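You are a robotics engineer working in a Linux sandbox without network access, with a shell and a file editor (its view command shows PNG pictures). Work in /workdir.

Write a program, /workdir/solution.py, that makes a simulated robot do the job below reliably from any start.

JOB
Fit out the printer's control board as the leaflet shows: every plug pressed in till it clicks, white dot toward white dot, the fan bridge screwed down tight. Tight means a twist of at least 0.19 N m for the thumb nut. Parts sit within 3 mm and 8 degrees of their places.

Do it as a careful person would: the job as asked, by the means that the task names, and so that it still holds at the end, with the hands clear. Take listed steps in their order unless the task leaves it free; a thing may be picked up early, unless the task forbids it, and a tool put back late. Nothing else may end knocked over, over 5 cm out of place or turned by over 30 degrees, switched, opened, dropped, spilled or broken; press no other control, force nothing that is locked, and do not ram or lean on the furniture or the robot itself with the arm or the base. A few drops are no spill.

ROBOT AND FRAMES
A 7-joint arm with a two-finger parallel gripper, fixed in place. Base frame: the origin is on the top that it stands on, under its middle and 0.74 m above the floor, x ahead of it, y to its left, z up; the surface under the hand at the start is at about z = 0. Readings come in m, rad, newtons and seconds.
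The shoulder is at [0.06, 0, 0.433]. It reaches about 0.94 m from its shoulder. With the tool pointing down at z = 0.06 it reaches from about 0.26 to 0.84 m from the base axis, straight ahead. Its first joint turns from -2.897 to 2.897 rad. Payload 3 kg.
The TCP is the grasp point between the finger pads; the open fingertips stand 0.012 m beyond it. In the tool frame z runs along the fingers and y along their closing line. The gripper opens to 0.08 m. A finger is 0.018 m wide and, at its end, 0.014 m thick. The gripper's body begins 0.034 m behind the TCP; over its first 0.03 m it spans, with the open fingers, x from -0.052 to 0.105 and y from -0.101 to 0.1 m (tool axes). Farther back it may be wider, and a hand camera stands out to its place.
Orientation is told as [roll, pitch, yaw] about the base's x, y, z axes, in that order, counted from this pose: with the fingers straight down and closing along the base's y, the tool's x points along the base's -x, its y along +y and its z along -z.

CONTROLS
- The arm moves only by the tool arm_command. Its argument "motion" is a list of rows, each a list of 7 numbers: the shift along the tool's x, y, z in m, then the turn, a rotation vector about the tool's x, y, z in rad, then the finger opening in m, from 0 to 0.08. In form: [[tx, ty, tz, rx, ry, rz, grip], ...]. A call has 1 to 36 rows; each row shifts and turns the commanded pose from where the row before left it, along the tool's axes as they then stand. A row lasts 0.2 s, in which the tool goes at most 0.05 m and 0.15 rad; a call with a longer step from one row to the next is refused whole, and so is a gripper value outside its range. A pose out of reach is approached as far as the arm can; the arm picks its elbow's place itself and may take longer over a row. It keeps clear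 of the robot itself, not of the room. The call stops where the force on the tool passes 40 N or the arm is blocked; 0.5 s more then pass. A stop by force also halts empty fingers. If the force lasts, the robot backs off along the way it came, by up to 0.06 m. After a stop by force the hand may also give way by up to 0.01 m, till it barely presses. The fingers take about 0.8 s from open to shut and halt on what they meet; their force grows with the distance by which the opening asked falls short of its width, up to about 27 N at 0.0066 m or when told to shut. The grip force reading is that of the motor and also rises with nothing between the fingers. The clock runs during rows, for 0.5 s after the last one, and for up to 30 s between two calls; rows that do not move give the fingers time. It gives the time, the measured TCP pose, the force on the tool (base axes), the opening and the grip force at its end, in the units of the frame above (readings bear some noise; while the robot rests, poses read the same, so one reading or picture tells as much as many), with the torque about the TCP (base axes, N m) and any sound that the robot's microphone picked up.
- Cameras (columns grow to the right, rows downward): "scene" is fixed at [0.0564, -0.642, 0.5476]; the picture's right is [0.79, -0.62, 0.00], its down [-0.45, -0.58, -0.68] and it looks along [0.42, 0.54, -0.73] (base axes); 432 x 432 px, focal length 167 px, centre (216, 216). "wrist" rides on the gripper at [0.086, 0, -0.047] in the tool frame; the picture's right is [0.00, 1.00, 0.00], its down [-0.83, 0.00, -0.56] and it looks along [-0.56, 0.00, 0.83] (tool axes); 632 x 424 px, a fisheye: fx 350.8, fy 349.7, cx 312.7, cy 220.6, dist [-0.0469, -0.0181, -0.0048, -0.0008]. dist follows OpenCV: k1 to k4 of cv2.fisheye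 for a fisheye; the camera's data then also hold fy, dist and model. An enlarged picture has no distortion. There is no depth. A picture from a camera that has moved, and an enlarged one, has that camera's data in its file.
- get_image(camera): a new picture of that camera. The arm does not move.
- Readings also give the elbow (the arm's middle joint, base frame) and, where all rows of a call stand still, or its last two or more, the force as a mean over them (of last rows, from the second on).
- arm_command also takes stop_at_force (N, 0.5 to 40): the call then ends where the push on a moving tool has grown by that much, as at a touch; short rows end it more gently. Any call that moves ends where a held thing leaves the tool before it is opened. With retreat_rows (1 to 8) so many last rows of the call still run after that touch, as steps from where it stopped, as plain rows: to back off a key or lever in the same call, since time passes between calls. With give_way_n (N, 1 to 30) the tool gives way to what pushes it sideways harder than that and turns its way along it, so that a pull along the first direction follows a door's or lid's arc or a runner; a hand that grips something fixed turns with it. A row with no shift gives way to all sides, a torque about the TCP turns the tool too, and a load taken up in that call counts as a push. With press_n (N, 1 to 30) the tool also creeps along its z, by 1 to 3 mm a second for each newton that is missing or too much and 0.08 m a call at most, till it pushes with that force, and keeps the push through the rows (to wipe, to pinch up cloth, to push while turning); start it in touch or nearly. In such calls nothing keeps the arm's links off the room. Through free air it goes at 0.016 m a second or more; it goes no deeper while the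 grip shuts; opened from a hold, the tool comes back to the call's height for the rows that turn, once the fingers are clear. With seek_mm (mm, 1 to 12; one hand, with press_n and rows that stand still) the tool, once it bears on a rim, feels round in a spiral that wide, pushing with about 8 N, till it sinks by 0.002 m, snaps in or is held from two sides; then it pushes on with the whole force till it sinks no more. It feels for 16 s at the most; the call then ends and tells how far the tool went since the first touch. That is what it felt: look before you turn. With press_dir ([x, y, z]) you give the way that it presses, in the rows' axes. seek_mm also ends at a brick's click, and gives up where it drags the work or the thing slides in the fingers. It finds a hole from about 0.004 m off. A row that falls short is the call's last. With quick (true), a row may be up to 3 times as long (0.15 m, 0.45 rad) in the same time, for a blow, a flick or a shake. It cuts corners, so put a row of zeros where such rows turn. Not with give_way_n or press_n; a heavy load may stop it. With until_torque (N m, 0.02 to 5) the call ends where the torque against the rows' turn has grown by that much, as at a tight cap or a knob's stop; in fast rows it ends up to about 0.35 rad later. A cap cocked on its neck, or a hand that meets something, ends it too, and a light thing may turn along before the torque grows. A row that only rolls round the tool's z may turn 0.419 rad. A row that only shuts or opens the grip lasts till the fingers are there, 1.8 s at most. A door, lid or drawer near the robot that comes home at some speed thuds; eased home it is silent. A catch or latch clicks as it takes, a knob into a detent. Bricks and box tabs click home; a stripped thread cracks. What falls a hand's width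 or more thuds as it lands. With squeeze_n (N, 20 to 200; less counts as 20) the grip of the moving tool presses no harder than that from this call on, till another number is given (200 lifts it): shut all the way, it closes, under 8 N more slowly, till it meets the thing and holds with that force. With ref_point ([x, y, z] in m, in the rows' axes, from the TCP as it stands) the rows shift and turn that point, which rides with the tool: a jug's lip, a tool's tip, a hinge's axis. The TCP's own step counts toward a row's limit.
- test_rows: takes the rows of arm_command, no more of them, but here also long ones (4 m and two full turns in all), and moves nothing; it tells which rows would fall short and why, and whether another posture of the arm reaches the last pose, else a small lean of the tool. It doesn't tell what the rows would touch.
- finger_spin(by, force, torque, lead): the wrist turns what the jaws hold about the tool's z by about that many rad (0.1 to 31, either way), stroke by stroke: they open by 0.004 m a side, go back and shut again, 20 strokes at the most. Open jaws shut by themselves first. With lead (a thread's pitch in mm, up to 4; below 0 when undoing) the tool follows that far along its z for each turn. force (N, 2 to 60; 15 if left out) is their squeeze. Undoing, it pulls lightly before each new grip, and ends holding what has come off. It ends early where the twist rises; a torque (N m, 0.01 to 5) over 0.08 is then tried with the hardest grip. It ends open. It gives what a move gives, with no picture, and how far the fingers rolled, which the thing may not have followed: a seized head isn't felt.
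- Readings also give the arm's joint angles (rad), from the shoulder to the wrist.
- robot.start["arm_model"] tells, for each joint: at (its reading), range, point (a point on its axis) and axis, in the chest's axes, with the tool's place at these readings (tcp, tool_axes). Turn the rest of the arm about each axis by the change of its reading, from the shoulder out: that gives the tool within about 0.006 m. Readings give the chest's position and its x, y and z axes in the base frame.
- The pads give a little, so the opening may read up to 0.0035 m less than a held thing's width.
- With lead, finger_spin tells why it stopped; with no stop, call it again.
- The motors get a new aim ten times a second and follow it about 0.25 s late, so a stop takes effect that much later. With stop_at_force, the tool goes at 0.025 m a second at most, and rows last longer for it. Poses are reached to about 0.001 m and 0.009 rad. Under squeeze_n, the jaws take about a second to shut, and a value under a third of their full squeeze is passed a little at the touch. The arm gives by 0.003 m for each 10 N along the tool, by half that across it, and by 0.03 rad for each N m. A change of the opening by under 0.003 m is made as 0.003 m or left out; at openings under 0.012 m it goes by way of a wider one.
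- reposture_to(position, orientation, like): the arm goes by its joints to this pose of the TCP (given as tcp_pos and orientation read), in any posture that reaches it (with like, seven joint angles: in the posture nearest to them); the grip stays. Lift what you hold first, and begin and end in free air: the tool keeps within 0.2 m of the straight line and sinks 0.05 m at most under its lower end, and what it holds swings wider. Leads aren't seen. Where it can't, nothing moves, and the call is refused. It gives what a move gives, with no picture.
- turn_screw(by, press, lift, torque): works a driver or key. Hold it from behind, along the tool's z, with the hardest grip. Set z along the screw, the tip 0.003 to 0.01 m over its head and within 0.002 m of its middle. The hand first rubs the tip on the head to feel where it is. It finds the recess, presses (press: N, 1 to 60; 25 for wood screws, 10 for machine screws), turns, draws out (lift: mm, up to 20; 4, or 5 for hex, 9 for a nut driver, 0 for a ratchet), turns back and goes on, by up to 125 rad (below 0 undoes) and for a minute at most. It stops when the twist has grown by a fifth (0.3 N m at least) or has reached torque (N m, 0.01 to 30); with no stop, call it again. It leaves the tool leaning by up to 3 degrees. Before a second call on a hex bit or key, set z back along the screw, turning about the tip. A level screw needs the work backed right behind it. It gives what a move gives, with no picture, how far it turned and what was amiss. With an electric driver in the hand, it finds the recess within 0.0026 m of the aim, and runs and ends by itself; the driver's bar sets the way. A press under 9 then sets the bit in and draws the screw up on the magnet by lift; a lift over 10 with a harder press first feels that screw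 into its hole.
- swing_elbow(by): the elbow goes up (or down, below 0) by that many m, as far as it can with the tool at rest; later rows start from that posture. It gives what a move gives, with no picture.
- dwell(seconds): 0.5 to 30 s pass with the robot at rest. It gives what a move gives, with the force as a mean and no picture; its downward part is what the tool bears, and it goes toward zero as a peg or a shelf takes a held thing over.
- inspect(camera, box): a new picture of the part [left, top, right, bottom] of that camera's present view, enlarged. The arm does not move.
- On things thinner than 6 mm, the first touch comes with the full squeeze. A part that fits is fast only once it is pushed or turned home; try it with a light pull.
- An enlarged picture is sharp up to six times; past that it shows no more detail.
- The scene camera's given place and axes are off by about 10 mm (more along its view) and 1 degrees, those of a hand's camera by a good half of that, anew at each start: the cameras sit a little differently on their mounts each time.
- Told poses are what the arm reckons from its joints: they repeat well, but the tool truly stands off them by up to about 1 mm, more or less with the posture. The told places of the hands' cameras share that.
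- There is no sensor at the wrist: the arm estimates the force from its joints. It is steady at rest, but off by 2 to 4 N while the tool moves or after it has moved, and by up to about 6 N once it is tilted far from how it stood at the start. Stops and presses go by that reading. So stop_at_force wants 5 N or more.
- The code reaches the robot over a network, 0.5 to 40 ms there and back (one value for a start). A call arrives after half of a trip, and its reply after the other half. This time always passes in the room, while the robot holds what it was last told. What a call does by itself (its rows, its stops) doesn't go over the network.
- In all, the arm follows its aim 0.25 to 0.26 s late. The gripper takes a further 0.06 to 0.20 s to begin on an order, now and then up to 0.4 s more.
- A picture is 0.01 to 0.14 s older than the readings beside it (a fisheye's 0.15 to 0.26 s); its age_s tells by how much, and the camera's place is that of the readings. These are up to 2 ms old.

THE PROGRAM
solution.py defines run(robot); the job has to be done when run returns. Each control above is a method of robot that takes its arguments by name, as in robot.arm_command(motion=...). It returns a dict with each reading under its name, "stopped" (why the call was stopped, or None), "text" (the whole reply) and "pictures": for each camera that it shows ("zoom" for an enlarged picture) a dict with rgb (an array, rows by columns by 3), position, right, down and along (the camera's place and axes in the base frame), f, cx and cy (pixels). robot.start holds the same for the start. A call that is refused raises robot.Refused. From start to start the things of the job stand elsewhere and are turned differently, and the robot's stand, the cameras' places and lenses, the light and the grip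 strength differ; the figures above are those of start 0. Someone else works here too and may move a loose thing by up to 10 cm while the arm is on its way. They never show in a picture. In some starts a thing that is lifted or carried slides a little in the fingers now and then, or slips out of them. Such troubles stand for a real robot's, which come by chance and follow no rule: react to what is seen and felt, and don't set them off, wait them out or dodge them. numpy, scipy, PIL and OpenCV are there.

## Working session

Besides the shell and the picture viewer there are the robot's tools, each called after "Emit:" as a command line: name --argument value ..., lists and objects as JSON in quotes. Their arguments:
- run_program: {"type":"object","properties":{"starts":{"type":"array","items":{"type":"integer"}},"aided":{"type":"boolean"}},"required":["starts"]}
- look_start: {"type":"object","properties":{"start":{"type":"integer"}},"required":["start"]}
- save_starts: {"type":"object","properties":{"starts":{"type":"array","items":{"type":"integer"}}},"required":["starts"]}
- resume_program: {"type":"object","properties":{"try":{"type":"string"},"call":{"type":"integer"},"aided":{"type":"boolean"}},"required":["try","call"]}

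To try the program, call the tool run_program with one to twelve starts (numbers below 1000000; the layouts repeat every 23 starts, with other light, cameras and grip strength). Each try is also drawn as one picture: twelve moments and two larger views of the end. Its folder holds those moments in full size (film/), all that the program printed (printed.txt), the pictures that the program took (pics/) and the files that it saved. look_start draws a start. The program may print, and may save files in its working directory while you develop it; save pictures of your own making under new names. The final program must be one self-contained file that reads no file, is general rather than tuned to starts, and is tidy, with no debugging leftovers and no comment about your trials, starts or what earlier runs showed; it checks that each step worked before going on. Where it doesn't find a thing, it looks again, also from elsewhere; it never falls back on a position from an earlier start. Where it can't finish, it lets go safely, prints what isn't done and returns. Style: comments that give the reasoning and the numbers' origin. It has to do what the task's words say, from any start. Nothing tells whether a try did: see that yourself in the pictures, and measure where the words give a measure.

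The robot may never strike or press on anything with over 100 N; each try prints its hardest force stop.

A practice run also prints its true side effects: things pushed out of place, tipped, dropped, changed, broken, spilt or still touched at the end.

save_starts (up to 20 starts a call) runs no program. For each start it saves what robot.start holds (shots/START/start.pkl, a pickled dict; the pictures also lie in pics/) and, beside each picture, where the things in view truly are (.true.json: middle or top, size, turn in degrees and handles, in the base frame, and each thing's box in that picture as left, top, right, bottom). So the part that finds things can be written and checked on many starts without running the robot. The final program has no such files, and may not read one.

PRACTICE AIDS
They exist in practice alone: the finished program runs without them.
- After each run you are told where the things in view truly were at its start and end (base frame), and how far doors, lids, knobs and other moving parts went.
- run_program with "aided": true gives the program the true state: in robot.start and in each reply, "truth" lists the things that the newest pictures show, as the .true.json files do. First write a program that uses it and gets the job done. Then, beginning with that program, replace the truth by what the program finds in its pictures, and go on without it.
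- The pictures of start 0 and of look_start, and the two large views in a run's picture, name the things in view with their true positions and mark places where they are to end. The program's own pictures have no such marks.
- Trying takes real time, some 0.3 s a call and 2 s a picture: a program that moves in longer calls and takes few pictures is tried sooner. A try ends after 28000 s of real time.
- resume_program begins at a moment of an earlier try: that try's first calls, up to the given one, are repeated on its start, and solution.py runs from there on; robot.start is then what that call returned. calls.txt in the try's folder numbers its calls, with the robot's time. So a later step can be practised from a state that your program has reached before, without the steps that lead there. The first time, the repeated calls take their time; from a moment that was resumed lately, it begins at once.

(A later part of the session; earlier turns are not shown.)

```bash
cd /workdir && cat src/p7_arm.py; cat dev/t_plan.py
```

```text
# ----------------------------------------------------------------------------------------------
# Moving the arm and taking pictures
# ----------------------------------------------------------------------------------------------

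CAMERA = pose(turn((-0.4682, -0.4686, 1.5196)), (85.8, -0.23, -46.6))    # as told, in the tool frame
CARRY_HEIGHT = 68   # under the hand and its load: the posts, the tallest things on the board, reach 55
TOUCH = 7.0         # N; the force reading is off by up to 4 N in motion
GIVE = 0.33         # mm by which the arm gives for each newton
SHARPEST = 6.0      # enlargement beyond which no more detail shows


class Mishap(Exception):
    """A step did not work out; the caller looks at what is there now and plans again."""


class NoWay(Mishap):
    """There is no clear way to a pose."""


class Lost(Mishap):
    """A part can't be found, or can't be got at."""


class Arm:
    def __init__(self, robot):
        self.robot = robot
        self.reading = robot.start
        self.aim = self.pose                # the commanded pose, from which rows count
        self.grip = min(self.width, 80)     # the commanded opening
        self.load = np.zeros((0, 16))       # boxes of what is held, in the tool frame
        self.mount = np.eye(4)
        self.heard = ""
        self.obstacles = lambda: np.vstack([TABLE, STAND])
        self.wide = View(robot.start["pictures"]["wrist"])

    @property
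    def pose(self):
        roll, pitch, yaw = self.reading["orientation"]
        return pose(turn(yaw * Z) @ turn(pitch * Y) @ turn(roll * X) @ FINGERS_DOWN,
                    1000 * np.array(self.reading["tcp_pos"]))

    @property
    def joints(self):
        return np.array(self.reading["joint angles"])

    @property
    def width(self):
        return 1000 * self.reading["width"]

    @property
    def force(self):
        return np.array(self.reading["contact_force"])

    def call(self, control, **arguments):
        """Run a control that moves; gives why it stopped early, or None."""
        try:
            self.reading = getattr(self.robot, control)(**arguments)
        except self.robot.Refused as refusal:
            self.aim = self.pose
            raise NoWay(f"the robot refused: {refusal}") from None
        self.heard += str(self.reading.get("heard") or "")
        stopped = self.reading["stopped"]
        if stopped:
            self.aim = self.pose
            if "left the tool" in stopped:
                raise Mishap(stopped)
        return stopped

    def line(self, goal, step=25.0, **options):
        """Move straight to the pose `goal`, `step` mm a row."""
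        distance, angle = apart(self.aim, goal)
        n = min(36, max(1, math.ceil(distance / step), math.ceil(angle / 7)))
        shift = (goal[:3, 3] - self.aim[:3, 3]) / n
        spin = turn_vector(self.aim[:3, :3].T @ goal[:3, :3]) / n
        rows = [[*(shift @ self.aim[:3, :3] @ turn(i * spin) / 1000), *spin, self.grip / 1000] for i in range(n)]
        self.aim = goal
        stopped = self.call("arm_command", motion=np.array(rows).tolist(), **options)
        if apart(self.pose, self.aim)[0] > 4 + GIVE * norm(self.force):
            self.aim, stopped = self.pose, "the arm fell short"
        return stopped

    def shift(self, by, step=25.0, **options):
        return self.line(shifted(self.aim, by), step, **options)

    def feel(self, goal, step=4.0):
        """Move to `goal`, or till something is touched; gives the height left. A stop is tried twice."""
        for _ in range(2):
            if not self.line(goal, step, stop_at_force=TOUCH) or self.pose[2, 3] < goal[2, 3] + 4:
                break
            step = min(step, 2.0)
        return self.pose[2, 3] - goal[2, 3]

    def press(self, force, **options):
        """Press straight down with that force for two seconds."""
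        if not self.rest(10, press_n=force, press_dir=(-self.aim[2, :3]).tolist(), **options):
            self.aim = shifted(self.pose, -GIVE * self.force[2] * Z)

    def over(self, tool):
        """The pose straight over `tool` at which the hand and its load pass over all parts."""
        return shifted(tool, max(CARRY_HEIGHT - lowest(placed(self.body(), tool), Z), 12) * Z)

    def rest(self, rows=1, **options):
        return self.call("arm_command", motion=[[0, 0, 0, 0, 0, 0, float(self.grip) / 1000]] * rows, **options)

    def set_grip(self, opening):
        if abs(opening - self.grip) > 0.1:
            self.grip = opening
            self.rest()

    def body(self, opening=None):
        """Boxes of all that rides with the tool."""
        return np.vstack([HAND, fingers(max(self.grip, self.width) if opening is None else opening), self.load])

    def best_posture(self, T, obstacles, near=None, pull=0.25):
        """The easiest posture for T whose forearm is clear, and its cost; or (None, inf)."""
        options = postures(T)
        near = self.joints if near is None else near
        costs = strain(options) + pull * norm(options - near, axis=1)
        for i in np.argsort(costs)[:40:8]:
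            if gap(forearm(options[i])[1], obstacles, 5) > 0:
                return options[i], costs[i]
        return None, math.inf

    def _leg_ok(self, a, b, body, obstacles, room):
        """Whether the joint-space line from a to b is clear and stays near the tool's straight line."""
        n = max(3, math.ceil(abs(b - a).max() / 0.05))
        start, end = forward(a)[0][:3, 3], forward(b)[0][:3, 3]
        for share in sorted(np.arange(1, n + 1) / n, key=lambda s: (s * 4) % 1):
            T, links = forearm(a + share * (b - a))
            bulge = norm(T[:3, 3] - start - share * (end - start))
            if bulge > (70 if len(self.load) else 150) or T[2, 3] < min(start[2], end[2]) - (40 if T[2, 3] > 110 else 8):
                return False
            if gap(np.vstack([placed(body, T), links]), obstacles, room) < room:
                return False
        return True

    def _legs(self, a, b, check, depth):
        """Postures that lead from a to b, halving the way and pulling its middle onto the line."""
        if check(a, b):
            return [b]
        if depth == 0:
            return None
        middle = (a + b) / 2
        ends = np.array([forward(q)[0][:3, 3] - SHOULDER for q in (a, b)])
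        point = ends.mean(0)
        point[:2] *= max(1, min(norm(ends[:, :2], axis=1).mean(), 330) / norm(point[:2]))   # round the trunk
        options = postures(pose(forward(middle)[0][:3, :3], point + SHOULDER + 5 * depth * Z))
        if len(options) and abs(options - middle).max(1).min() < 0.8:
            middle = options[norm(options - middle, axis=1).argmin()]
        first = self._legs(a, middle, check, depth - 1)
        second = first and self._legs(middle, b, check, depth - 1)
        return first + second if second else None

    def route(self, start, goal):
        """The lowest clear list of postures from `start` to `goal`, over the top of all parts; or None."""
        body, obstacles = self.body(), self.obstacles()

        def room(q):
            T, links = forearm(q)
            return gap(np.vstack([placed(body, T), links]), obstacles)

        def raised(q, height):
            T = forward(q)[0]
            out = (T[:3, 3] - SHOULDER) * [1, 1, 0]
            rise = max(0, height - lowest(placed(body, T), Z))
            inward = np.clip(norm(out) - np.clip(norm(out), 350, 650), -rise, rise) * min(1, height / 200)
            options = postures(shifted(T, rise * Z - inward * unit(out)))
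            return options[norm(options - q, axis=1).argmin()] if rise > 4 and len(options) else q

        for height, depth in ((CARRY_HEIGHT, 3), (110, 2), (170, 3), (260, 3), (380, 3)):
            stops, path = [start, raised(start, height), raised(goal, height), goal], []
            for a, b in zip(stops, stops[1:]):
                if a is not b:
                    least = min(room(a), room(b))
                    least = min(8, 0.6 * least, least) - 1
                    legs = self._legs(a, b, lambda p, q: self._leg_ok(p, q, body, obstacles, least), depth)
                    if legs is None:
                        break
                    path += legs
            else:
                return path
        return None

    def travel(self, goal, posture=None):
        """Go to the pose `goal` through free air."""
        if posture is None:
            posture = self.best_posture(goal, self.obstacles())[0]
        path = posture is not None and self.route(self.joints, posture)
        if not path:
            raise NoWay("no clear way to the next pose")
        self.follow(path, goal)

    def follow(self, path, goal):
        """Go through these postures to `goal`. Long turns go in legs, and a load in short ones, which are slower."""
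        stops = [self.joints]
        for q in path:
            length = apart(forward(stops[-1])[0], forward(q)[0])[0] if len(self.load) else 0
            n = 1 + int(max(length / 75, abs(q - stops[-1]).max() / 1.4))
            stops += list(np.linspace(stops[-1], q, n + 1)[1:])
        for q in stops[1:]:
            self.reposture(q, goal if q is stops[-1] else forward(q)[0])

    def reposture(self, q, T, halvings=2):
        """Go by the joints to the posture q, which has the tool at T; where that is refused, by halves or by rows."""
        R, self.aim = T[:3, :3] @ FINGERS_DOWN, T
        angles = [math.atan2(R[2, 1], R[2, 2]), -math.asin(np.clip(R[2, 0], -1, 1)), math.atan2(R[1, 0], R[0, 0])]
        try:
            stopped = self.call("reposture_to", position=(T[:3, 3] / 1000).tolist(), orientation=angles, like=q.tolist())
        except NoWay:
            if halvings:
                middle = (self.joints + q) / 2
                self.reposture(middle, forward(middle)[0], halvings - 1)
                return self.reposture(q, T, halvings - 1)
            stopped = self.line(T, 15, stop_at_force=2 * TOUCH)
        if stopped:
            raise Mishap(stopped)

    def sight(self, tool=None):
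        """The wrist camera at this tool pose, as a view that is good for its geometry only."""
        view = copy.copy(self.wide)
        view.told = (self.pose if tool is None else tool) @ CAMERA
        view.remount(self.mount)
        return view

    def picture(self, points=None):
        """The wrist camera's whole picture, or an enlarged one that takes in these points."""
        if points is None:
            picture = self.robot.get_image(camera="wrist")["pictures"]["wrist"]
        else:
            pixels, size = self.sight().project(points), self.wide.size
            middle = np.clip((pixels.min(0) + pixels.max(0)) / 2, 20, size - 20)
            half = max(np.ptp(pixels, axis=0).max() / 2, 0.42 * size[0] / SHARPEST)
            window = np.r_[np.maximum(middle - half, 0), np.minimum(middle + half, size)].round().astype(int)
            picture = self.robot.inspect(camera="wrist", box=window.tolist())["pictures"]["zoom"]
        view = View(picture, self.mount, self.wide.gains)
        view.screens = [(finger_shape(round(self.width)), self.pose)]
        return view
from t_rec import *
R=pickle.load(open('rec_all.pkl','rb'))
def world(r):
    b=bench_of(r); a=Arm.__new__(Arm); a.reading={'joint angles':b.q,'width':.06}; a.grip=60; a.load=np.zeros((0,16)); b.arm=a; a.obstacles=b.obstacles
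    b.bare=np.zeros(len(WORK_AREA)); b.failed_grips=[]
    for f in sorted(glob.glob(r+'/dbg/*.pkl')):
        if pickle.load(open(f,'rb'))['tag']=='wide': b.note_bare_table(b.annotated(dbg(f)['view']))
    for f,_,kn,p,res,_ in R:
        if not f.startswith(r+'/'): continue
        kn=max(res,key=lambda n:res[n][0]); k=KN[kn]; T=res[kn][1]
        if k in(RADIO,STICK): continue
        T=b.settled(k,T,pickle.load(open(f,'rb'))['cam'][:3,3],12); P=Part(k,T)
        if k.round: P.T=pose(p=P.middle*[1,1,0]+b.floor_at(P.middle)*Z)
        if all(norm(P.middle-q.middle)>15 for q in b.parts): b.parts.append(P)
    H=b.holders[1][2]; b.parts+=[Part(RADIO,H@pose(p=(70,35,6))),Part(STICK,H@pose(p=(46,-35,6)))]
    for t in b.truth:
        if t['name']=='fan bridge': b.parts.append(Part(BRIDGE,pose(about(Z,t['yaw']),np.array(t['centre'])*[1000,1000,0])))
    return b
def slot_of(b,k,i):
    S=[(x,y,SEAT) for q,x,y,*_ in SOCKETS if q is k] or {SPACER:[(-96,35,0),(96,35,0)],BRIDGE:[(0,35,34)],NUT:[(-96,35,45),(96,35,45)]}[k]
    return b.board@pose(p=S[min(i,len(S)-1)])
def sim(r):
    b=world(r); out=f"{r.split('start')[1]} n={len(b.parts)}: "; tt=time.time(); det=[]
    j=Job.__new__(Job); j.bench=b; j.arm=b.arm; j.part=None
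    for k0,place,depth in STEPS:
        if not b.loose(k0): continue
        out+=' '+k0.name[:3]+':'; slot=b.board@pose(p=place)
        for step in range(8):
            m=None
            for pl in j.planners(k0,slot):
                m=next(pl.moves(),None)
                if m: break
            if m is None: P=b.loose(k0)[0]; out+=f'NONE(r={norm((P.middle-SHOULDER)[:2]):.0f},p={P.middle.round()},up={P.T[2,:3]})'; break
            P=j.part=pl.part; k=P.kind
            out+=(f'({k.name[:3]})' if pl.aside else '')+f'{"X" if m.purpose is SHIFT else m.purpose[0]}{m.lean or ""}'+(f'[{m.cost:.0f}]' if m.cost-{FIT:0,STAND_UP:5,LAY:10,SHIFT:14}[m.purpose]>(11 if k in(RED,YELLOW) else 5.5) else '')
            det.append(f'{k.name} {m.purpose} cost {m.cost:.1f} lean {m.lean} w {m.width:.1f} open {m.opening:.0f} tcp {m.grasp[:3,3]} slant {angle_between(m.grasp[:3,2],-Z):.0f} up@pick {m.tool[2,:3]} z {m.tool[2,3]:.1f} strain {strain(m.posture):.1f} {strain(m.goal_posture):.1f}')
            if m.purpose is FIT: break
            P.T=pose(swing(m.goal[:3,:3]@m.up,Z)@m.goal[:3,:3],m.goal[:3,3]); P.T[2,3]-=apply(P.T,k.shape.corners)[:,2].min(); P.moves+=1
        P.T=slot; P.fitted=True
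    return out+f'  t={time.time()-tt:.0f}',det
if __name__=='__main__':
    if len(sys.argv)>1:
        o,d=sim(RUNS[int(sys.argv[1])]); print(o); print('\n'.join(d))
    else:
        with Pool(2) as P:
            for o,d in P.imap(sim,RUNS): print(o,flush=True)
```

```bash
cd /workdir && cat src/p8_bench.py
```

```text
# ----------------------------------------------------------------------------------------------
# What is known about the bench, and looking for it
# ----------------------------------------------------------------------------------------------

UNSEEN_ROOM = np.array([box((-2000, -2000, 0), (2000, 2000, 275))])    # nothing tops the leaflet
STAND_SHAPE = Shape([("black", block(450, 356, 72, 103, -75, 46)), ("black", block(400, 280, 0, 72, -100, 45)),
                     ("white", block(230, 170, 103, 440, 25))], 500)
# Places in the board's frame that are well clear of the table's edge and of the wall.
WORK_AREA = np.array([(x, y, -BOARD_TOP) for x in range(-440, 441, 20) for y in range(-320, 161, 20)])
LOOKOUTS = ((0, -10), (0, -230), (-280, -200), (-280, 60), (280, 60), (280, -200), (0, 120))
UPRIGHT = np.diag([0, 0, 1e3, 1e8, 1e8, 0])     # a fit's weight that keeps a thing flat on the table


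class Part:
    def __init__(self, kind, T, rating=1.0):
        self.kind, self.T, self.rating, self.fitted = kind, T, rating, False
        self.moves = 0      # how often it has been set on the table

    @property
    def middle(self):
        return apply(self.T, self.kind.shape.middle)

    @property
    def boxes(self):
        return placed(self.kind.boxes, self.T)


def ball(centre, radius):
    return centre + radius * sphere(20)


def surroundings(kind, T, margin):
    """Points round a part, that far from it."""
    corners = list(itertools.product(*zip(kind.shape.low, kind.shape.high)))
    return np.vstack([ball(corner, margin) for corner in apply(T, corners)])


def straight_down(along):
    """A liking for cameras that look straight down, the picture's long side in this direction."""
    return lambda camera: 30 * (1 + camera[2, 2]) - 3 * abs(camera[:3, 0] @ along)


class Bench:
    def __init__(self, arm):
        self.arm = arm
        self.board = self.leaflet = None
        self.holders = []           # (shape, boxes, pose)
        self.parts = []
        self.board_looks = []       # (told camera pose, points on the board, the same as that camera saw them)
        self.tcp_looks = []         # the TCP as the camera saw it
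        self.bare = np.zeros(len(WORK_AREA))    # how much bare table has been seen round each place
        self.failed_grips = []      # tool poses
        arm.obstacles = self.obstacles

    def fixtures(self):
        """Boxes of all that is not a part."""
        if self.leaflet is None:
            return np.vstack([UNSEEN_ROOM, STAND])
        return np.vstack([TABLE, STAND, placed(np.vstack([BOARD_BOXES, WALL]), self.board),
                          placed(LEAFLET_BOXES, self.leaflet), *[placed(boxes, T) for _, boxes, T in self.holders]])

    def obstacles(self, but=()):
        return np.vstack([self.fixtures(), *[part.boxes for part in self.parts if part not in but]])

    def screens(self):
        return [(STAND_SHAPE, np.eye(4))] + ([] if self.leaflet is None else [(LEAFLET, self.leaflet)])

    def picture(self, points=None):
        view = self.arm.picture(points)
        return self.annotated(view) if self.leaflet is not None else view

    def annotated(self, view):
        """Tell a view what hides parts, and where the bench has a part's colour."""
        view.screens = view.screens[:1] + self.screens()
        pcb, white = view.shadow(PCB, self.board, 2), view.shadow(PLATE, self.board, 2)
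        for shape, _, T in self.holders:
            white |= view.shadow(shape, T, 2)
        green = view.smooth[..., 1]
        if pcb.any():       # the green plugs are brighter than the circuit board, but not than their sockets
            view.backdrop["green"] = pcb & (green < 1.4 * np.median(green[pcb])) | view.shadow(TERMINALS, self.board, 2)
        view.backdrop["white"] = white
        return view

    def look_at(self, point, distance, dislike=lambda camera: 0.0):
        """Bring the wrist camera to where it has a free sight of the point from that far."""
        arm, obstacles, options = self.arm, self.obstacles(), []
        body = arm.body()
        for yaw, pitch, roll in itertools.product(range(0, 360, 20), (34, 17, 0, -15), (0, -25, 25)):
            R = about(Z, yaw) @ about(X, roll) @ about(Y, pitch) @ FINGERS_DOWN
            T = pose(R, point - R @ apply(CAMERA, distance * Z))
            camera = T @ CAMERA
            ring = point + np.c_[circle(15, sides=4), np.zeros(4)]
            hidden = sum(shape.hides(apply(inverse(P), ring), apply(inverse(P), camera[:3, 3])).sum()
                         for shape, P in self.screens())
            if gap(placed(body, T), obstacles) >= 25:
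                posture, cost = arm.best_posture(T, obstacles)
                if posture is not None:
                    options.append((cost + 3 * hidden + abs(roll) / 80 + dislike(camera), T, posture))
        for _, T, posture in sorted(options, key=lambda option: option[0])[:6]:
            path = arm.route(arm.joints, posture)
            if path:
                with contextlib.suppress(Mishap):
                    return arm.follow(path, T)
        raise NoWay("there is no place to look from")

    def match_board(self, guesses, doubt):
        """Fit the board, which is within `doubt` mm of one of the guesses, in a new picture: (pose or None, picture)."""
        view = self.picture(apply(guesses[0], rim(236, 156, 0, 2)))
        view.screens += [(part.kind.shape, guesses[0] @ inverse(self.board) @ part.T) for part in self.parts if part.fitted]
        guesses = [slide(BOARD, slide(BOARD, T, view, doubt, doubt), view, 3) for T in guesses]
        T, score = max((fit(BOARD, T, [view], (2, 1.5, 1, 0.7, 0.5, 0.4, 0.3, 0.2, 0.2)) for T in guesses),
                       key=lambda result: result[1])
        DEBUG("board", view, _board=T, score=score, step=step_between(guesses[0], T)[:3])
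        return T if score > 0.33 else None, view

    def measure_board(self, guesses, doubt):
        """Add a look at the board to those that fix the camera's mount; False if it doesn't show."""
        T, view = self.match_board(guesses, doubt)
        if T is None:
            return False
        points = BOARD.points[shown_edges(BOARD, T, view)]
        points = points[np.linspace(0, len(points) - 1, 16).astype(int)]
        self.board_looks.append((view.told, points, apply(inverse(view.T) @ T, points)))
        self.board = T
        self.solve_mount()
        return True

    def check_board(self):
        """Look for the board anew, in case it has been moved; gives a wide picture of it."""
        self.look_at(self.board[:3, 3], 330, straight_down(self.board[:3, 0]))
        wide = self.picture()
        T = level(sight_board([wide], self.board[:3, 3], 130)[0], BOARD_TOP)
        T = T if T[:3, 0] @ self.board[:3, 0] > 0 else T @ pose(about(Z, 180))
        T = self.match_board([T, self.board], 8)[0]
        if T is not None and (norm(step_between(self.board, T)[:2]) > 1.5 or apart(level(T), self.board)[1] > 0.7):
            for part in self.parts:
                part.T = level(T, BOARD_TOP) @ inverse(self.board) @ part.T if part.fitted else part.T
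            self.board = level(T, BOARD_TOP)
        return self.annotated(wide)

    def measure_pads(self):
        """See where the fingers stand from the camera; unlike the board, this is free of the arm's errors."""
        pads, tool = pad_shape(self.arm.grip), self.arm.pose
        view = self.arm.picture(apply(tool, 1.15 * pads.corners))
        view.screens = []
        T, score = fit(pads, slide(pads, tool, view, 3, 3), [view], FINE, (tool, np.diag([0, 0, 0, 1e4, 1e6, 1e4])))
        DEBUG("pads", view, score=score, off=(inverse(tool) @ T)[:3, 3])
        if score > 0.4 and apart(T, tool)[0] < 3:
            self.tcp_looks.append(apply(inverse(view.T), T[:3, 3]))
            self.solve_mount()

    def solve_mount(self):
        """The camera's mount and the board's pose that best agree with all looks at the board and the pads."""
        flat = level(self.board, BOARD_TOP)

        def unpack(z):
            return pose(turn(z[3:6] / 1000), z[:3]), nudged(flat, np.r_[z[6:9], 0, 0, z[9] / 1000])

        def misfit(z):
            mount, board = unpack(z)
            # Far pictures count for less. The last terms hold the mount and the board's height
            # to what is known of them beforehand.
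            errors = [(apply(told @ mount, seen) - apply(board, points)).ravel() * 200 / norm(seen.mean(0))
                      for told, points, seen in self.board_looks]
            errors += [apply(CAMERA @ mount, tcp) * 15 for tcp in self.tcp_looks]
            return np.concatenate([*errors, z[:3] / 4, z[3:6] / 8, z[8:9] * 3])

        result = least_squares(misfit, np.ones(10), diff_step=1e-3)
        DEBUG("mount", x=result.x, rms=np.sqrt((result.fun ** 2).mean()))
        self.arm.mount, self.board = unpack(result.x)

    def first_sights(self):
        """Wide pictures that may show the board: those of the start, then others with the hand turned round."""
        yield [View(picture) for picture in self.arm.robot.start["pictures"].values()]
        ahead = self.arm.aim
        for a in (-70, -140, 70, 140):
            self.arm.line(ahead @ pose(about(Z, a)))
            yield [self.picture()]

    def find_board(self):
        """Find the board roughly, then exactly from straight above; gives the wide picture from there."""
        for views in self.first_sights():
            rough = [sight_board([view], np.array([300, 0]), np.array([500, 700]))[::-1] for view in views]
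            for T in [T for score, T in best_first(rough) if score > 0.4]:
                with contextlib.suppress(Mishap):
                    self.look_at(T[:3, 3], 440, straight_down(T[:3, 0]))
                    view = self.picture()
                    T, score = sight_board([view], T[:3, 3], 250)
                    T = level(T, BOARD_TOP)
                    if score > 0.4 and self.measure_board([T, T @ pose(about(Z, 180))], 21):
                        view.remount(self.arm.mount)
                        return view
        raise Mishap("the board is nowhere to be seen")

    def calibrate(self):
        """See the board from different sides, as the camera sits a little askew on its mount."""
        for x in (0, -40, 40, 0):
            def sameness(camera):
                return -min(apart(camera, told)[1] + 1.5 * angle_between(camera[:3, 2], told[:3, 2])
                            for told, _, _ in self.board_looks) / 30
            self.look_at(apply(self.board, (x, 0, 0)), 200, sameness)
            self.measure_board([self.board], 24 if len(self.board_looks) < 3 else 8)
        self.measure_pads()

    def floor_at(self, points):
        """Height of the table, tray or board under each point."""
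        slabs = [(self.board, (129, 87), 4), (self.board, (110, 70), BOARD_TOP)]
        slabs += [(T, (94, 64), 6) for _, _, T in self.holders]
        return np.max([z * (abs(apply(inverse(T), points)[..., :2]) < half).all(-1) for T, half, z in slabs], axis=0)

    def settled(self, kind, T, eye, most):
        """T moved along the line of sight, which a picture tells least about, till the part rests on something.

        On the bare table the height is sure; elsewhere the part is lowered by at most so much.
        """
        floors = self.floor_at(apply(T, 1.2 * kind.shape.corners))
        if np.ptp(floors) == 0 and T[2, 2] > 0.997:
            T = level(T, T[2, 3])
        sight = unit(apply(T, kind.shape.middle) - eye)
        shifts = np.arange(-12, most + 3 * (floors.max() == 0), 0.2)[:, None] * sight
        points = apply(T, kind.shape.points) + shifts[:, None]
        misfit = abs((points[..., 2] - self.floor_at(points)).min(1)) + 0.3 * norm(shifts, axis=1)
        return shifted(T, shifts[misfit.argmin()])

    def note_bare_table(self, view):
        """Remember the places that a wide picture shows to be bare table."""
        spots = apply(self.board, WORK_AREA)[:, None] + stack((circle(36, sides=12), 0), (circle(18, sides=6), 0))
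        self.bare = np.maximum(self.bare, (view.votes(spots, "table") > 0).mean(1))

    def bare_spots(self, part, toward, least):
        """Free places in easy reach, at least that far from a part: first those that are on its way."""
        spots, things = apply(self.board, WORK_AREA) * [1, 1, 0], self.obstacles(but=[part])[len(TABLE):]
        away, reach = norm(spots - part.middle, axis=1), norm((spots - SHOULDER)[:, :2], axis=1)
        costs = away + norm(spots - toward, axis=1) + 600 * (1 - self.bare) + 4 * np.maximum(abs(reach - 510) - 110, 0)
        costs[(away < least) | (abs(reach - 510) > 200)] = math.inf
        while np.isfinite(costs).any():
            spot = spots[costs.argmin()]
            costs[costs.argmin()] = math.inf
            # Room for the fingers all round it, and for the hand's body above.
            if gap(np.array([box(spot, spot + 60 * Z, 42), box(spot + (-80, -80, 65), spot + (80, 80, 150))]), things, 1) > 0:
                costs[norm(spots - spot, axis=1) < 35] = math.inf
                yield spot

    def blobs(self, view):
        """Patches of the parts' colours in a wide picture that no known thing explains: (colour, place, mm2)."""
        trays, free = view.backdrop["white"], view.open.copy()
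        for part in self.parts:
            free &= ~view.shadow(part.kind.shape, part.T, 3)
        ground = (view.masks["table"] | trays).astype(np.float32)
        # Things on the floor or on a shelf aren't surrounded by the table.
        on_table = cv2.blur(ground * free, (61, 61)) > 0.4 * cv2.blur(free.astype(np.float32), (61, 61))
        masks, found = dict(view.masks), []
        for colour, bench, least in (("green", view.backdrop.get("green", trays), 3),
                                     ("white", trays & ~view.shadow(PCB, self.board), 4),
                                     ("black", view.shadow(PLATE, self.board, 4), 4)):
            masks[colour] = cv2.morphologyEx((masks[colour] & ~bench).astype(np.uint8), cv2.MORPH_OPEN, np.ones((least, least)))
        for colour in [*dict.fromkeys(kind.main for kind in KINDS), "black"]:
            mask = cv2.morphologyEx(masks[colour].astype(np.uint8), cv2.MORPH_CLOSE, np.ones((3, 3)))
            _, _, stats, centres = cv2.connectedComponentsWithStats(mask * free)
            for pixels, centre in zip(stats[1:, cv2.CC_STAT_AREA], centres[1:]):
                point = view.on_level(centre, 12)
                point = view.on_level(centre, 9 + self.floor_at(point))
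                distance = norm(point - view.eye)
                area = pixels * (distance / view.f[0]) ** 2
                least, most = (110, 900) if colour in ("white", "black") else (30, 9000)
                if (pixels > 8 and least < area < most and distance < 1.6 * view.eye[2] and norm(point[:2]) < 1050
                        and on_table[int(centre[1]), int(centre[0])]):
                    found.append((colour, point, area))
        return found

    def loose(self, kind=None):
        return [part for part in self.parts if not part.fitted and kind in (None, part.kind)]

    def missing(self, kind):
        return sum(part.kind is kind for part in self.parts) < sum(step[0] is kind for step in STEPS)

    def scan(self, wide, wanted=None):
        """Bring the list of loose parts up to date from a wide picture, with a close-up of each new patch.

        With a kind `wanted`, any patch at all is tried for that kind.
        """
        self.note_bare_table(wide)
        for part in self.loose():
            place = wide.shadow(part.kind.shape, part.T, 1)
            if wide.shows(ball(part.middle, part.kind.radius), 20).all() and wide.open[place].all():
                if wide.masks["table"][place].mean() > 0.8:
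                    print("gone", part.kind.name, part.middle)  # DEBUG
                    self.parts.remove(part)
        DEBUG("scan", wide, blobs=[f"{c} {p[:2].round()} {a:.0f}" for c, p, a in self.blobs(wide)])
        known = list(self.parts)
        self.examine_pockets(wide)
        for colour, point, area in sorted(self.blobs(wide), key=lambda blob: not wanted or blob[0] != wanted.main):
            if any(gap(part.boxes, box(point, point)[None]) < 8 for part in self.parts if part not in known):
                continue
            if wanted and self.missing(wanted) and self.floor_at(point) < BOARD_TOP and wanted is not BRIDGE:
                self.examine({colour, wanted.main}, point)
            elif colour == "orange" and area > 800 and self.examine_bridge(wide, point):
                continue
            elif colour != "black" and (colour != "white" or self.missing(SPACER)):
                self.examine({colour}, point)

    def identify(self, colours, view, point):
        """The best match among the small parts of these colours: (rating, pose, kind)."""
        return best_first((*recognise(kind, view, point, self.floor_at(point)), kind)
                          for kind in KINDS if kind.main in colours and kind is not BRIDGE)[0]

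    def add(self, part):
        """List a part, unless a surer one takes up its place; gives whether it was listed."""
        rivals = [other for other in self.parts if gap(part.boxes, other.boxes) < -4]
        if any(other.fitted or other.rating > part.rating for other in rivals):
            return False
        self.parts = [other for other in self.parts if other not in rivals] + [part]
        return True

    def examine(self, colours, point):
        view = self.picture(ball(point, 36))
        rating, T, kind = self.identify(colours, view, point)
        DEBUG("examine", view, kind, T, ratings=[rating])
        if rating > (1.15 if self.floor_at(point) == BOARD_TOP else 0.95):      # the board is full of edges
            self.add(Part(kind, plain_pose(kind, self.settled(kind, T, view.eye, 12)), rating))

    def look_over(self, place, distance, along, wanted=None):
        """Scan the table round a place in the board's frame, if the camera can get there."""
        with contextlib.suppress(Mishap):
            self.look_at(apply(self.board, (*place, 0)), distance, straight_down(self.board[:3, :3] @ along))
            self.scan(self.picture(), wanted)

    def search(self, kind):
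        """Look over the table from one place after another till a loose part of this kind is known."""
        for distance, along in ((330, Y), (230, X)):
            for place in LOOKOUTS:
                if self.loose(kind):
                    return
                self.look_over(place, distance, along, kind)
            if not self.loose(kind):    # it may have been taken for another part of its colour
                self.parts = [part for part in self.parts if part.fitted or part.kind.main != kind.main]

    def examine_pockets(self, wide):
        """The two tall plugs show little from above, so their pockets in the tray are tried directly."""
        tray = self.holders[-1][2]
        for kind, place in ((RADIO, (70, 35, 6)), (STICK, (46, -35, 6))):
            middle = apply(tray, place) + 20 * Z
            if len(self.holders) < 2 or not self.missing(kind) or not wide.shows(ball(middle, 20), 20).all():
                continue
            view = self.picture(ball(middle, 36))
            guesses = [slide(kind.shape, tray @ pose(about(Z, a), place), view, 4) for a in (0, 180)]
            rating, T = best_first(rated_fit(kind, T, view, FINE, (20, 2000)) for T in guesses)[0]
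            DEBUG("pocket", view, kind, T, ratings=[rating])
            if rating > 0.8:
                self.add(Part(kind, T, 2))

    def refit(self, part):
        """Measure a part anew from near by; False if it isn't there."""
        kind = part.kind
        view = self.picture(surroundings(kind, part.T, 18))
        rating, T = rated_fit(kind, slide(kind.shape, part.T, view, 6), view, COARSE + FINE)
        rating, T = right_way_round(kind, rating, T, view)
        first = rating  # DEBUG
        if (rating < 1.35 or mark_seen(kind, T, view) < 0) and kind is not BRIDGE:
            rating, T, kind = best_first([(rating + 0.02, T, kind), self.identify({kind.main}, view, part.middle)])[0]
        DEBUG("refit", view, kind, T, ratings=[first, rating], dot=mark_seen(kind, T, view), change=step_between(part.T, T) * [1, 1, 1, 57, 57, 57], settle=(self.settled(kind, T, view.eye, 4) - T)[2, 3])
        self.parts.remove(part)
        same = kind is part.kind
        part.kind, part.rating, part.T = kind, rating + 1, plain_pose(kind, self.settled(kind, T, view.eye, 1.5))
        return rating > 0.95 and self.add(part) and same

    def examine_bridge(self, wide, point):
        z = self.floor_at(point)
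        ends = np.vstack([rim(34, 38, z + 4, 3) + x * X for x in (-90, 90)])
        tests = [(ends, "orange", 1), (rim(120, 32, z + 14), "black", 0.5), (rim(230, 54, z + 4), "orange", -0.5)]
        T = shifted(place_flat([wide], tests, (*(point[:2] - 110), 0), (*(point[:2] + 110), 180))[0], z * Z)
        view = self.picture(apply(T, rim(250, 70, 0, 2)))
        rating, T = rated_fit(BRIDGE, slide(BRIDGE.shape, T, view, 6), view, (3, 2, 2) + COARSE + FINE[:3])
        DEBUG("bridge", view, BRIDGE, T, ratings=[rating])
        return rating > 1.1 and self.add(Part(BRIDGE, T, rating))

    def survey(self):
        self.arm.grip = 60
        self.arm.shift(max(0, 390 - self.arm.pose[2, 3]) * Z, 45)      # the hand may start just over the leaflet
        views = [self.find_board()]
        self.leaflet = sight_leaflet(views, self.board)[0]
        self.calibrate()
        views[0].remount(self.arm.mount)
        for side, (shape, boxes) in ((-1, DRIVER_HOLDER), (1, PLUG_HOLDER)):
            self.look_at(apply(self.board, (side * 210, -60, 0)), 440, straight_down(self.board[:3, 1]))
            views.append(self.arm.picture())
            self.leaflet = sight_leaflet(views, self.board)[0]
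            wide = copy.copy(views[-1])
            wide.open = wide.open & ~np.any([wide.shadow(*screen, 3) for screen in self.screens()], axis=0)
            T, score = sight_holder([views[0], wide], self.board, side)
            view = self.picture(apply(T, rim(200, 140, 0, 2)))
            T2, s2 = fit(shape, T, [view], (2, 1.5, 1, 0.7, 0.5, 0.4), (T, UPRIGHT))
            print("holder", score, s2, step_between(T, T2))  # DEBUG
            self.holders.append((shape, boxes, T2))
            self.scan(self.annotated(wide))
        for place in LOOKOUTS:      # a part that isn't known could be knocked
            if any(map(self.missing, KINDS)):
                self.look_over(place, 330, X)
```

```bash
cd /workdir && cat src/p3_coll.py; cd dev && for l in 0 5; do python t_plan.py $l | grep -E "^[0-9]|fuse"; done
```

```text
# ----------------------------------------------------------------------------------------------
# Clearance between the robot and the room. A box is a row: centre, axes (by columns), half
# sizes, and a padding all round.
# ----------------------------------------------------------------------------------------------

def box(low, high, padding=0.0, T=np.eye(4)):
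    low, high = np.array(low, float), np.array(high, float)
    return np.r_[apply(T, (low + high) / 2), T[:3, :3].ravel(), abs(high - low) / 2, padding]


def placed(boxes, T):
    out = boxes.copy()
    out[:, :3] = apply(T, boxes[:, :3])
    out[:, 3:12] = (T[:3, :3] @ boxes[:, 3:12].reshape(-1, 3, 3)).reshape(-1, 9)
    return out


def lowest(boxes, up):
    """How low the boxes reach, along the direction `up`."""
    reach = (abs(up @ boxes[:, 3:12].reshape(-1, 3, 3)) * boxes[:, 12:15]).sum(1) + boxes[:, 15]
    return (boxes[:, :3] @ up - reach).min()


def gap(first, second, enough=25.0):
    """The smallest gap between two sets of boxes, by separating axes; at most `enough`."""
    A, B = first[:, 3:12].reshape(-1, 3, 3), second[:, 3:12].reshape(-1, 3, 3)
    A2, B2 = A * first[:, None, 12:15], B * second[:, None, 12:15]
    rough = (abs(first[:, None, :3] - second[:, :3]) - abs(A2).sum(2)[:, None] - abs(B2).sum(2)).max(2)
    padding = first[:, None, 15] + second[:, 15]
    i, j = np.nonzero(rough - padding < enough)
    if not len(i):
        return enough
    a, b = A[i].transpose(0, 2, 1), B[j].transpose(0, 2, 1)
    between = first[i, :3] - second[j, :3]
    crossed = np.cross(a[:, :, None], b[:, None]).reshape(-1, 9, 3) + 1e-6 * a[:, :1]
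    axes = unit(np.concatenate([a, b, crossed, between[:, None] + 1e-6], 1))
    gaps = abs(axes @ between[..., None])[..., 0] - abs(axes @ np.concatenate([A2[i], B2[j]], 2)).sum(2)
    return min(enough, (gaps.max(1) - padding[i, j]).min())


# The hand in the tool frame, measured in enlarged side views of it.
TIP, FINGER_HALF = 12.3, 9.3
HAND = np.array([
    box((-21, -102, -52), (21, 102, -34), 2), box((-26, -103, -75), (26, 103, -52), 2),
    box((-32, -104, -126), (32, 104, -75), 2),
    box((-52, -17, -83), (-26, 17, -45), 2),                                # block opposite the camera
    box((-12, -13, -12), (12, 13, 12), 2, pose(about(Y, -34.3), (92, 0, -66))),   # camera
    box((26, -7, -100), (85, 7, -68), 2),                                   # its bracket
    box((-25, -85, -150), (25, 85, -120), 20), box((0, 0, -245), (0, 0, -170), 54)])

# The table; the plate that the arm stands on, which overhangs it; the arm's own trunk; its mast.
TABLE = np.array([box((-2000, -2000, -100), (2000, 2000, 0))])
STAND = np.array([box((-300, -130, 72), (147, 222, 103), 4), box((-300, -95, 0), (100, 185, 72)),
                  box((-20, 0, 100), (60, 0, 170), 75), box((60, 0, 100), (60, 0, 440), 75),
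                  box((-165, 168, 100), (-165, 168, 2000), 55)])


def fingers(opening, closed=None):
    """The fingers at this opening, or all that they sweep in closing from there to `closed`."""
    inner, outer = (opening if closed is None else closed) / 2, opening / 2
    steps = ((FINGER_HALF, 14.5, -8, TIP), (10.5, 21, -18, -8), (10.5, 27, -34, -18))
    return np.array([[0, side * (inner + outer + thick) / 2, (z0 + z1) / 2, *np.eye(3).ravel(),
                      half, (outer + thick - inner) / 2, (z1 - z0) / 2, 0]
                     for half, thick, z0, z1 in steps for side in (-1, 1)])


def forearm(q):
    """The tool pose for joint angles q, and boxes round the forearm and the wrist's cross joint."""
    T, elbow, wrist = forward(q)
    across = unit(np.cross(T[:3, 2], T[:3, 3] - wrist))
    along = unit(elbow - wrist - across * ((elbow - wrist) @ across))
    frame = pose(np.c_[np.cross(across, along), across, along], wrist)
    return T, np.array([box((0, -70, 0), (0, 70, 130), 58, frame), box((0, 0, 130), (0, 0, 390), 85, frame)])
0 n=18:  blu:lsf blu:lsf blu:s8f blu:sf gol:l1sf gre:s2f gre:s1f gre:s1f red:llll[24]l[28]f11[29] yel:llll[24]f[25] rel:s1f wir:f fir:f spa:f spa:f fan:f thu:f thu:f  t=9
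red fuse lay cost 13.6 lean 0 w 19.0 open 29 tcp [12.3  0.   9.5] slant 90 up@pick [ 0.04  0.07 -1.  ] z 15.7 strain 0.0 0.0
red fuse lay cost 15.7 lean 0 w 19.0 open 35 tcp [11.3  0.   9.5] slant 90 up@pick [ 0.  0. -1.] z 14.0 strain 0.0 0.0
red fuse lay cost 19.7 lean 0 w 19.0 open 35 tcp [11.3  0.   9.5] slant 90 up@pick [ 0.  0. -1.] z 14.0 strain 0.0 0.0
red fuse lay cost 23.7 lean 0 w 19.0 open 35 tcp [11.3  0.   9.5] slant 90 up@pick [ 0.  0. -1.] z 14.0 strain 0.0 0.0
red fuse lay cost 27.7 lean 0 w 19.0 open 35 tcp [11.3  0.   9.5] slant 90 up@pick [ 0.  0. -1.] z 14.0 strain 0.0 0.0
red fuse fit cost 29.3 lean 11 w 19.0 open 35 tcp [13.85  0.   17.94] slant 48 up@pick [ 0.67 -0.   -0.74] z 16.5 strain 1.8 0.0
yellow fuse lay cost 11.9 lean 0 w 19.0 open 29 tcp [-11.3   0.    9.5] slant 90 up@pick [-0.01 -0.   -1.  ] z 14.1 strain 0.0 0.0
yellow fuse lay cost 15.6 lean 0 w 19.0 open 35 tcp [-11.3   0.    9.5] slant 90 up@pick [ 0.  0. -1.] z 14.0 strain 0.0 0.0
yellow fuse lay cost 19.6 lean 0 w 19.0 open 35 tcp [-11.3   0.    9.5] slant 90 up@pick [ 0.  0. -1.] z 14.0 strain 0.0 0.0
yellow fuse lay cost 23.6 lean 0 w 19.0 open 35 tcp [-11.3   0.    9.5] slant 90 up@pick [ 0.  0. -1.] z 14.0 strain 0.0 0.0
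yellow fuse fit cost 25.2 lean 0 w 19.0 open 35 tcp [-13.38   0.    18.88] slant 39 up@pick [ 0.78 -0.   -0.63] z 16.0 strain 0.1 0.0
5 n=16:  blu:sf blu:l1sf blu:lsf gol:s6f gre:s1f gre:ls2f gre:s1f red:llll[24]f[25] yel:llll[24]f[26] wir:f fir:f spa:f spa:f fan:f thu:f thu:f  t=8
red fuse lay cost 11.7 lean 0 w 19.0 open 35 tcp [11.3  0.   9.5] slant 90 up@pick [-0.01  0.02 -1.  ] z 14.1 strain 0.0 0.0
red fuse lay cost 15.7 lean 0 w 19.0 open 35 tcp [11.3  0.   9.5] slant 90 up@pick [ 0.  0. -1.] z 14.0 strain 0.0 0.0
red fuse lay cost 19.7 lean 0 w 19.0 open 35 tcp [11.3  0.   9.5] slant 90 up@pick [ 0.  0. -1.] z 14.0 strain 0.0 0.0
red fuse lay cost 23.7 lean 0 w 19.0 open 35 tcp [11.3  0.   9.5] slant 90 up@pick [ 0.  0. -1.] z 14.0 strain 0.0 0.0
red fuse fit cost 24.9 lean 0 w 19.0 open 35 tcp [13.38  0.   18.88] slant 39 up@pick [ 0.78  0.   -0.63] z 16.0 strain 0.0 0.0
yellow fuse lay cost 14.0 lean 0 w 18.6 open 35 tcp [-11.3    0.     9.69] slant 90 up@pick [-0.08  0.02 -1.  ] z 14.7 strain 0.0 0.0
yellow fuse lay cost 15.7 lean 0 w 19.0 open 35 tcp [-11.3   0.    9.5] slant 90 up@pick [ 0.  0. -1.] z 14.0 strain 0.0 0.0
yellow fuse lay cost 19.7 lean 0 w 19.0 open 35 tcp [-11.3   0.    9.5] slant 90 up@pick [ 0.  0. -1.] z 14.0 strain 0.0 0.0
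yellow fuse lay cost 23.7 lean 0 w 19.0 open 35 tcp [-11.3   0.    9.5] slant 90 up@pick [ 0.  0. -1.] z 14.0 strain 0.0 0.0
yellow fuse fit cost 26.0 lean 0 w 19.0 open 35 tcp [-13.38   0.    18.88] slant 39 up@pick [ 0.78  0.   -0.63] z 16.0 strain 0.0 1.2
```

```bash
cd /workdir && for r in runs/021_* runs/022_*; do echo $r; grep -E "plan.*fuse.*fit" $r/log.txt | tail -4 | cut -c1-220; done 2>&1 | head -90
```

```text
runs/021_start1
runs/021_start10
runs/021_start11
runs/021_start12
runs/021_start13
runs/021_start2
runs/021_start4
runs/021_start5
runs/021_start6
runs/021_start7
runs/021_start8
runs/021_start9
runs/022_start20
[288 c501] plan red fuse purpose=fit cost=9.02 lean=0 width=19.0 opening=35.0 tcp=[13.38  0.   18.88] up=[ 0.78  0.   -0.63] d=[10.48 51.12]
[290 c505] plan red fuse purpose=fit cost=8.27 lean=1 width=19.0 opening=35.0 tcp=[13.29  0.   16.38] up=[ 0.76  0.   -0.65] d=[3.33 1.39]
runs/022_start22
[272 c474] plan red fuse purpose=fit cost=8.91 lean=4 width=19.0 opening=35.0 tcp=[-13.38   0.    18.88] up=[ 0.77  0.   -0.64] d=[ 8.44 50.89]
[274 c477] plan red fuse purpose=fit cost=9.6 lean=7 width=19.0 opening=35.0 tcp=[-13.7    0.    17.99] up=[ 0.74  0.01 -0.68] d=[0.89 2.79]
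[296 c511] plan yellow fuse purpose=fit cost=9.09 lean=0 width=19.0 opening=35.0 tcp=[-13.38   0.    18.88] up=[ 0.78  0.   -0.63] d=[ 2.43 52.32]
[298 c517] plan yellow fuse purpose=fit cost=10.41 lean=10 width=19.0 opening=35.0 tcp=[-14.12   0.    16.15] up=[ 0.66 -0.02 -0.75] d=[2.96 9.51]
runs/022_start4
[265 c453] plan red fuse purpose=fit cost=8.91 lean=4 width=19.0 opening=35.0 tcp=[-13.38   0.    18.88] up=[ 0.78  0.   -0.63] d=[10.2  50.89]
[267 c457] plan red fuse purpose=fit cost=9.55 lean=6 width=19.0 opening=35.0 tcp=[-13.7    0.    17.99] up=[ 0.75  0.   -0.66] d=[1.15 2.33]
[284 c481] plan yellow fuse purpose=fit cost=9.5 lean=4 width=19.0 opening=35.0 tcp=[13.7   0.   17.99] up=[ 0.75 -0.   -0.67] d=[  5.9  178.36]
[286 c484] plan yellow fuse purpose=fit cost=8.76 lean=0 width=19.0 opening=35.0 tcp=[13.38  0.   18.88] up=[ 0.78  0.   -0.62] d=[2.39 3.13]
runs/022_start7
```

```bash
cd /workdir && cat dev/ln.sh dev/sm.sh; grep -n -E "red fuse" runs/022_start20/log.txt | cut -c1-200 | head -40
```

```text
#!/bin/bash
# ln.sh RUNDIR from to : log entries by number
awk -v a=$2 -v b=$3 '/^\[[0-9]+ c/{n=substr($1,2)+0} n>=a && n<=b' /workdir/runs/$1/log.txt | grep -v ^REFUSED | sed 's/the force on the tool changed.*tool got//; s/  */ /g; s/\[ /[/g; s/\([0-9][0-9]\)\.[0-9]*/\1/g' | cut -c1-${W:-210}
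#!/bin/bash
# sm.sh RUNNUMBER : summary of each start
for d in /workdir/runs/$1_start*; do echo "== $(basename $d)"; grep -E "START|MISHAP|END|CRASH|Error|Not fin${2:+|$2}" $d/log.txt | sed 's/  */ /g; s/\[ /[/g; s/text=//; s/\.[0-9][0-9]*//g' | cut -c1-${W:-170}; done
31:[29 c43] examine red fuse [307.8  75.2   2. ] up [ 1.   -0.05  0.01] ratings=[1.58]
283:[281 c484] plan red fuse purpose=lay cost=14.29 lean=0 width=19.0 opening=35.0 tcp=[12.3  0.   9.5] up=[-0.01  0.05 -1.  ] d=[303.52  58.98]
284:[282 c488] refit red fuse [307.2  74.7   2.1] up [ 1.    0.   -0.01] ratings=[1.75 1.75] dot=0 change=[-0.69 -0.91 -0.9   2.57  2.27 -0.19] settle=0.65
285:[283 c488] plan red fuse purpose=lay cost=12.32 lean=0 width=19.0 opening=35.0 tcp=[11.3  0.   9.5] up=[ 0.01 -0.   -1.  ] d=[2.26 3.38]
287:[285 c497] held red fuse [321.9 354.2  69.9] up [1. 0. 0.] ratings=[1.53] change=[ 1.36  0.67  0.54  0.31 -0.27  0.62]
290:[288 c501] plan red fuse purpose=fit cost=9.02 lean=0 width=19.0 opening=35.0 tcp=[13.38  0.   18.88] up=[ 0.78  0.   -0.63] d=[10.48 51.12]
291:[289 c505] refit red fuse [321.8 355.    2.5] up [ 1.   -0.    0.02] ratings=[1.83 1.83] dot=0 change=[-0.11 -0.08 -0.33  0.73  1.03  1.1 ] settle=0.2
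292:[290 c505] plan red fuse purpose=fit cost=8.27 lean=1 width=19.0 opening=35.0 tcp=[13.29  0.   16.38] up=[ 0.76  0.   -0.65] d=[3.33 1.39]
294:[292 c516] held red fuse [562.9 189.   80. ] up [-0.15 -0.01  0.99] ratings=[1.42] change=[ 1.28  0.77  0.8   0.24 -9.76  0.36]
296:[294 c520] held red fuse [560.5 189.7  34.9] up [0.2  0.01 0.98] ratings=[1.3  1.23 1.2  1.01 1.08 0.73 0.22] change=[ 0.74 -0.33 -0.5   0.71 10.18  0.84]
298:[296 c520] place red fuse [560.6 189.7  34.9] up [0.2  0.01 0.98] score=0.65 board=[ 0.27  0.06  0.15  0.03 -0.03  0.08]
300:[298 c522] held red fuse [566.4 187.5  16.1] up [0.06 0.02 1.  ] ratings=[0.16 0.18 0.14 0.15 0.18 0.05 0.16] change=[12.56  2.16  5.81  2.4   2.39  1.77]
307:[305 c542] MISHAP  text=the red fuse didn't click at=[562.1 191.3  79.4] t=800.2
310:[308 c549] examine red fuse [570.2 192.8  16.7] up [-0.96  0.01 -0.28] ratings=[1.6]
311:[309 c549] plan red fuse purpose=shift cost=20.95 lean=0 width=20.99 opening=36.99 tcp=[-11.82  -0.93  14.39] up=[-0.  0. -1.] d=[176.24 115.32]
312:[310 c551] refit red fuse [570.7 193.9  15.3] up [-0.96 -0.   -0.27] ratings=[1.68 1.68] dot=0 change=[ 0.39  0.81  0.35 -0.55 -0.2   0.39] settle=-0.49
320:[318 c565] MISHAP  text=there is no way to take the red fuse at=[468.  429.   78.8] t=833.9
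324:[321 c570] MISHAP  text=there is no way to take the red fuse at=[475.5 472.4 243.7] t=841.4
329:[325 c575] MISHAP  text=there is no way to take the red fuse at=[467.6 515.1 243.6] t=847.1
332:[328 c579] MISHAP  text=there is no way to take the red fuse at=[459.9 558.1 242.8] t=853.0
335:[331 c583] MISHAP  text=there is no way to take the red fuse at=[437.7 595.7 243.4] t=858.6
337:[333 c587] MISHAP  text=there is no way to take the red fuse at=[445.5 552.8 243.3] t=867.2
339:[335 c590] MISHAP  text=there is no way to take the red fuse at=[453.9 509.8 243.1] t=872.0
341:[337 c593] MISHAP  text=there is no way to take the red fuse at=[462.1 466.7 243.2] t=877.0
343:[339 c596] MISHAP  text=there is no way to take the red fuse at=[470.  423.5 243. ] t=882.1
346:[342 c600] MISHAP  text=there is no way to take the red fuse at=[478.  380.4 243.7] t=887.1
347:Not finished, as there is no way to take the red fuse. Not fitted: red fuse, yellow fuse, relay, wireless module, firmware stick, spacer, spacer, fan bridge, thumb nut, thumb nut
```

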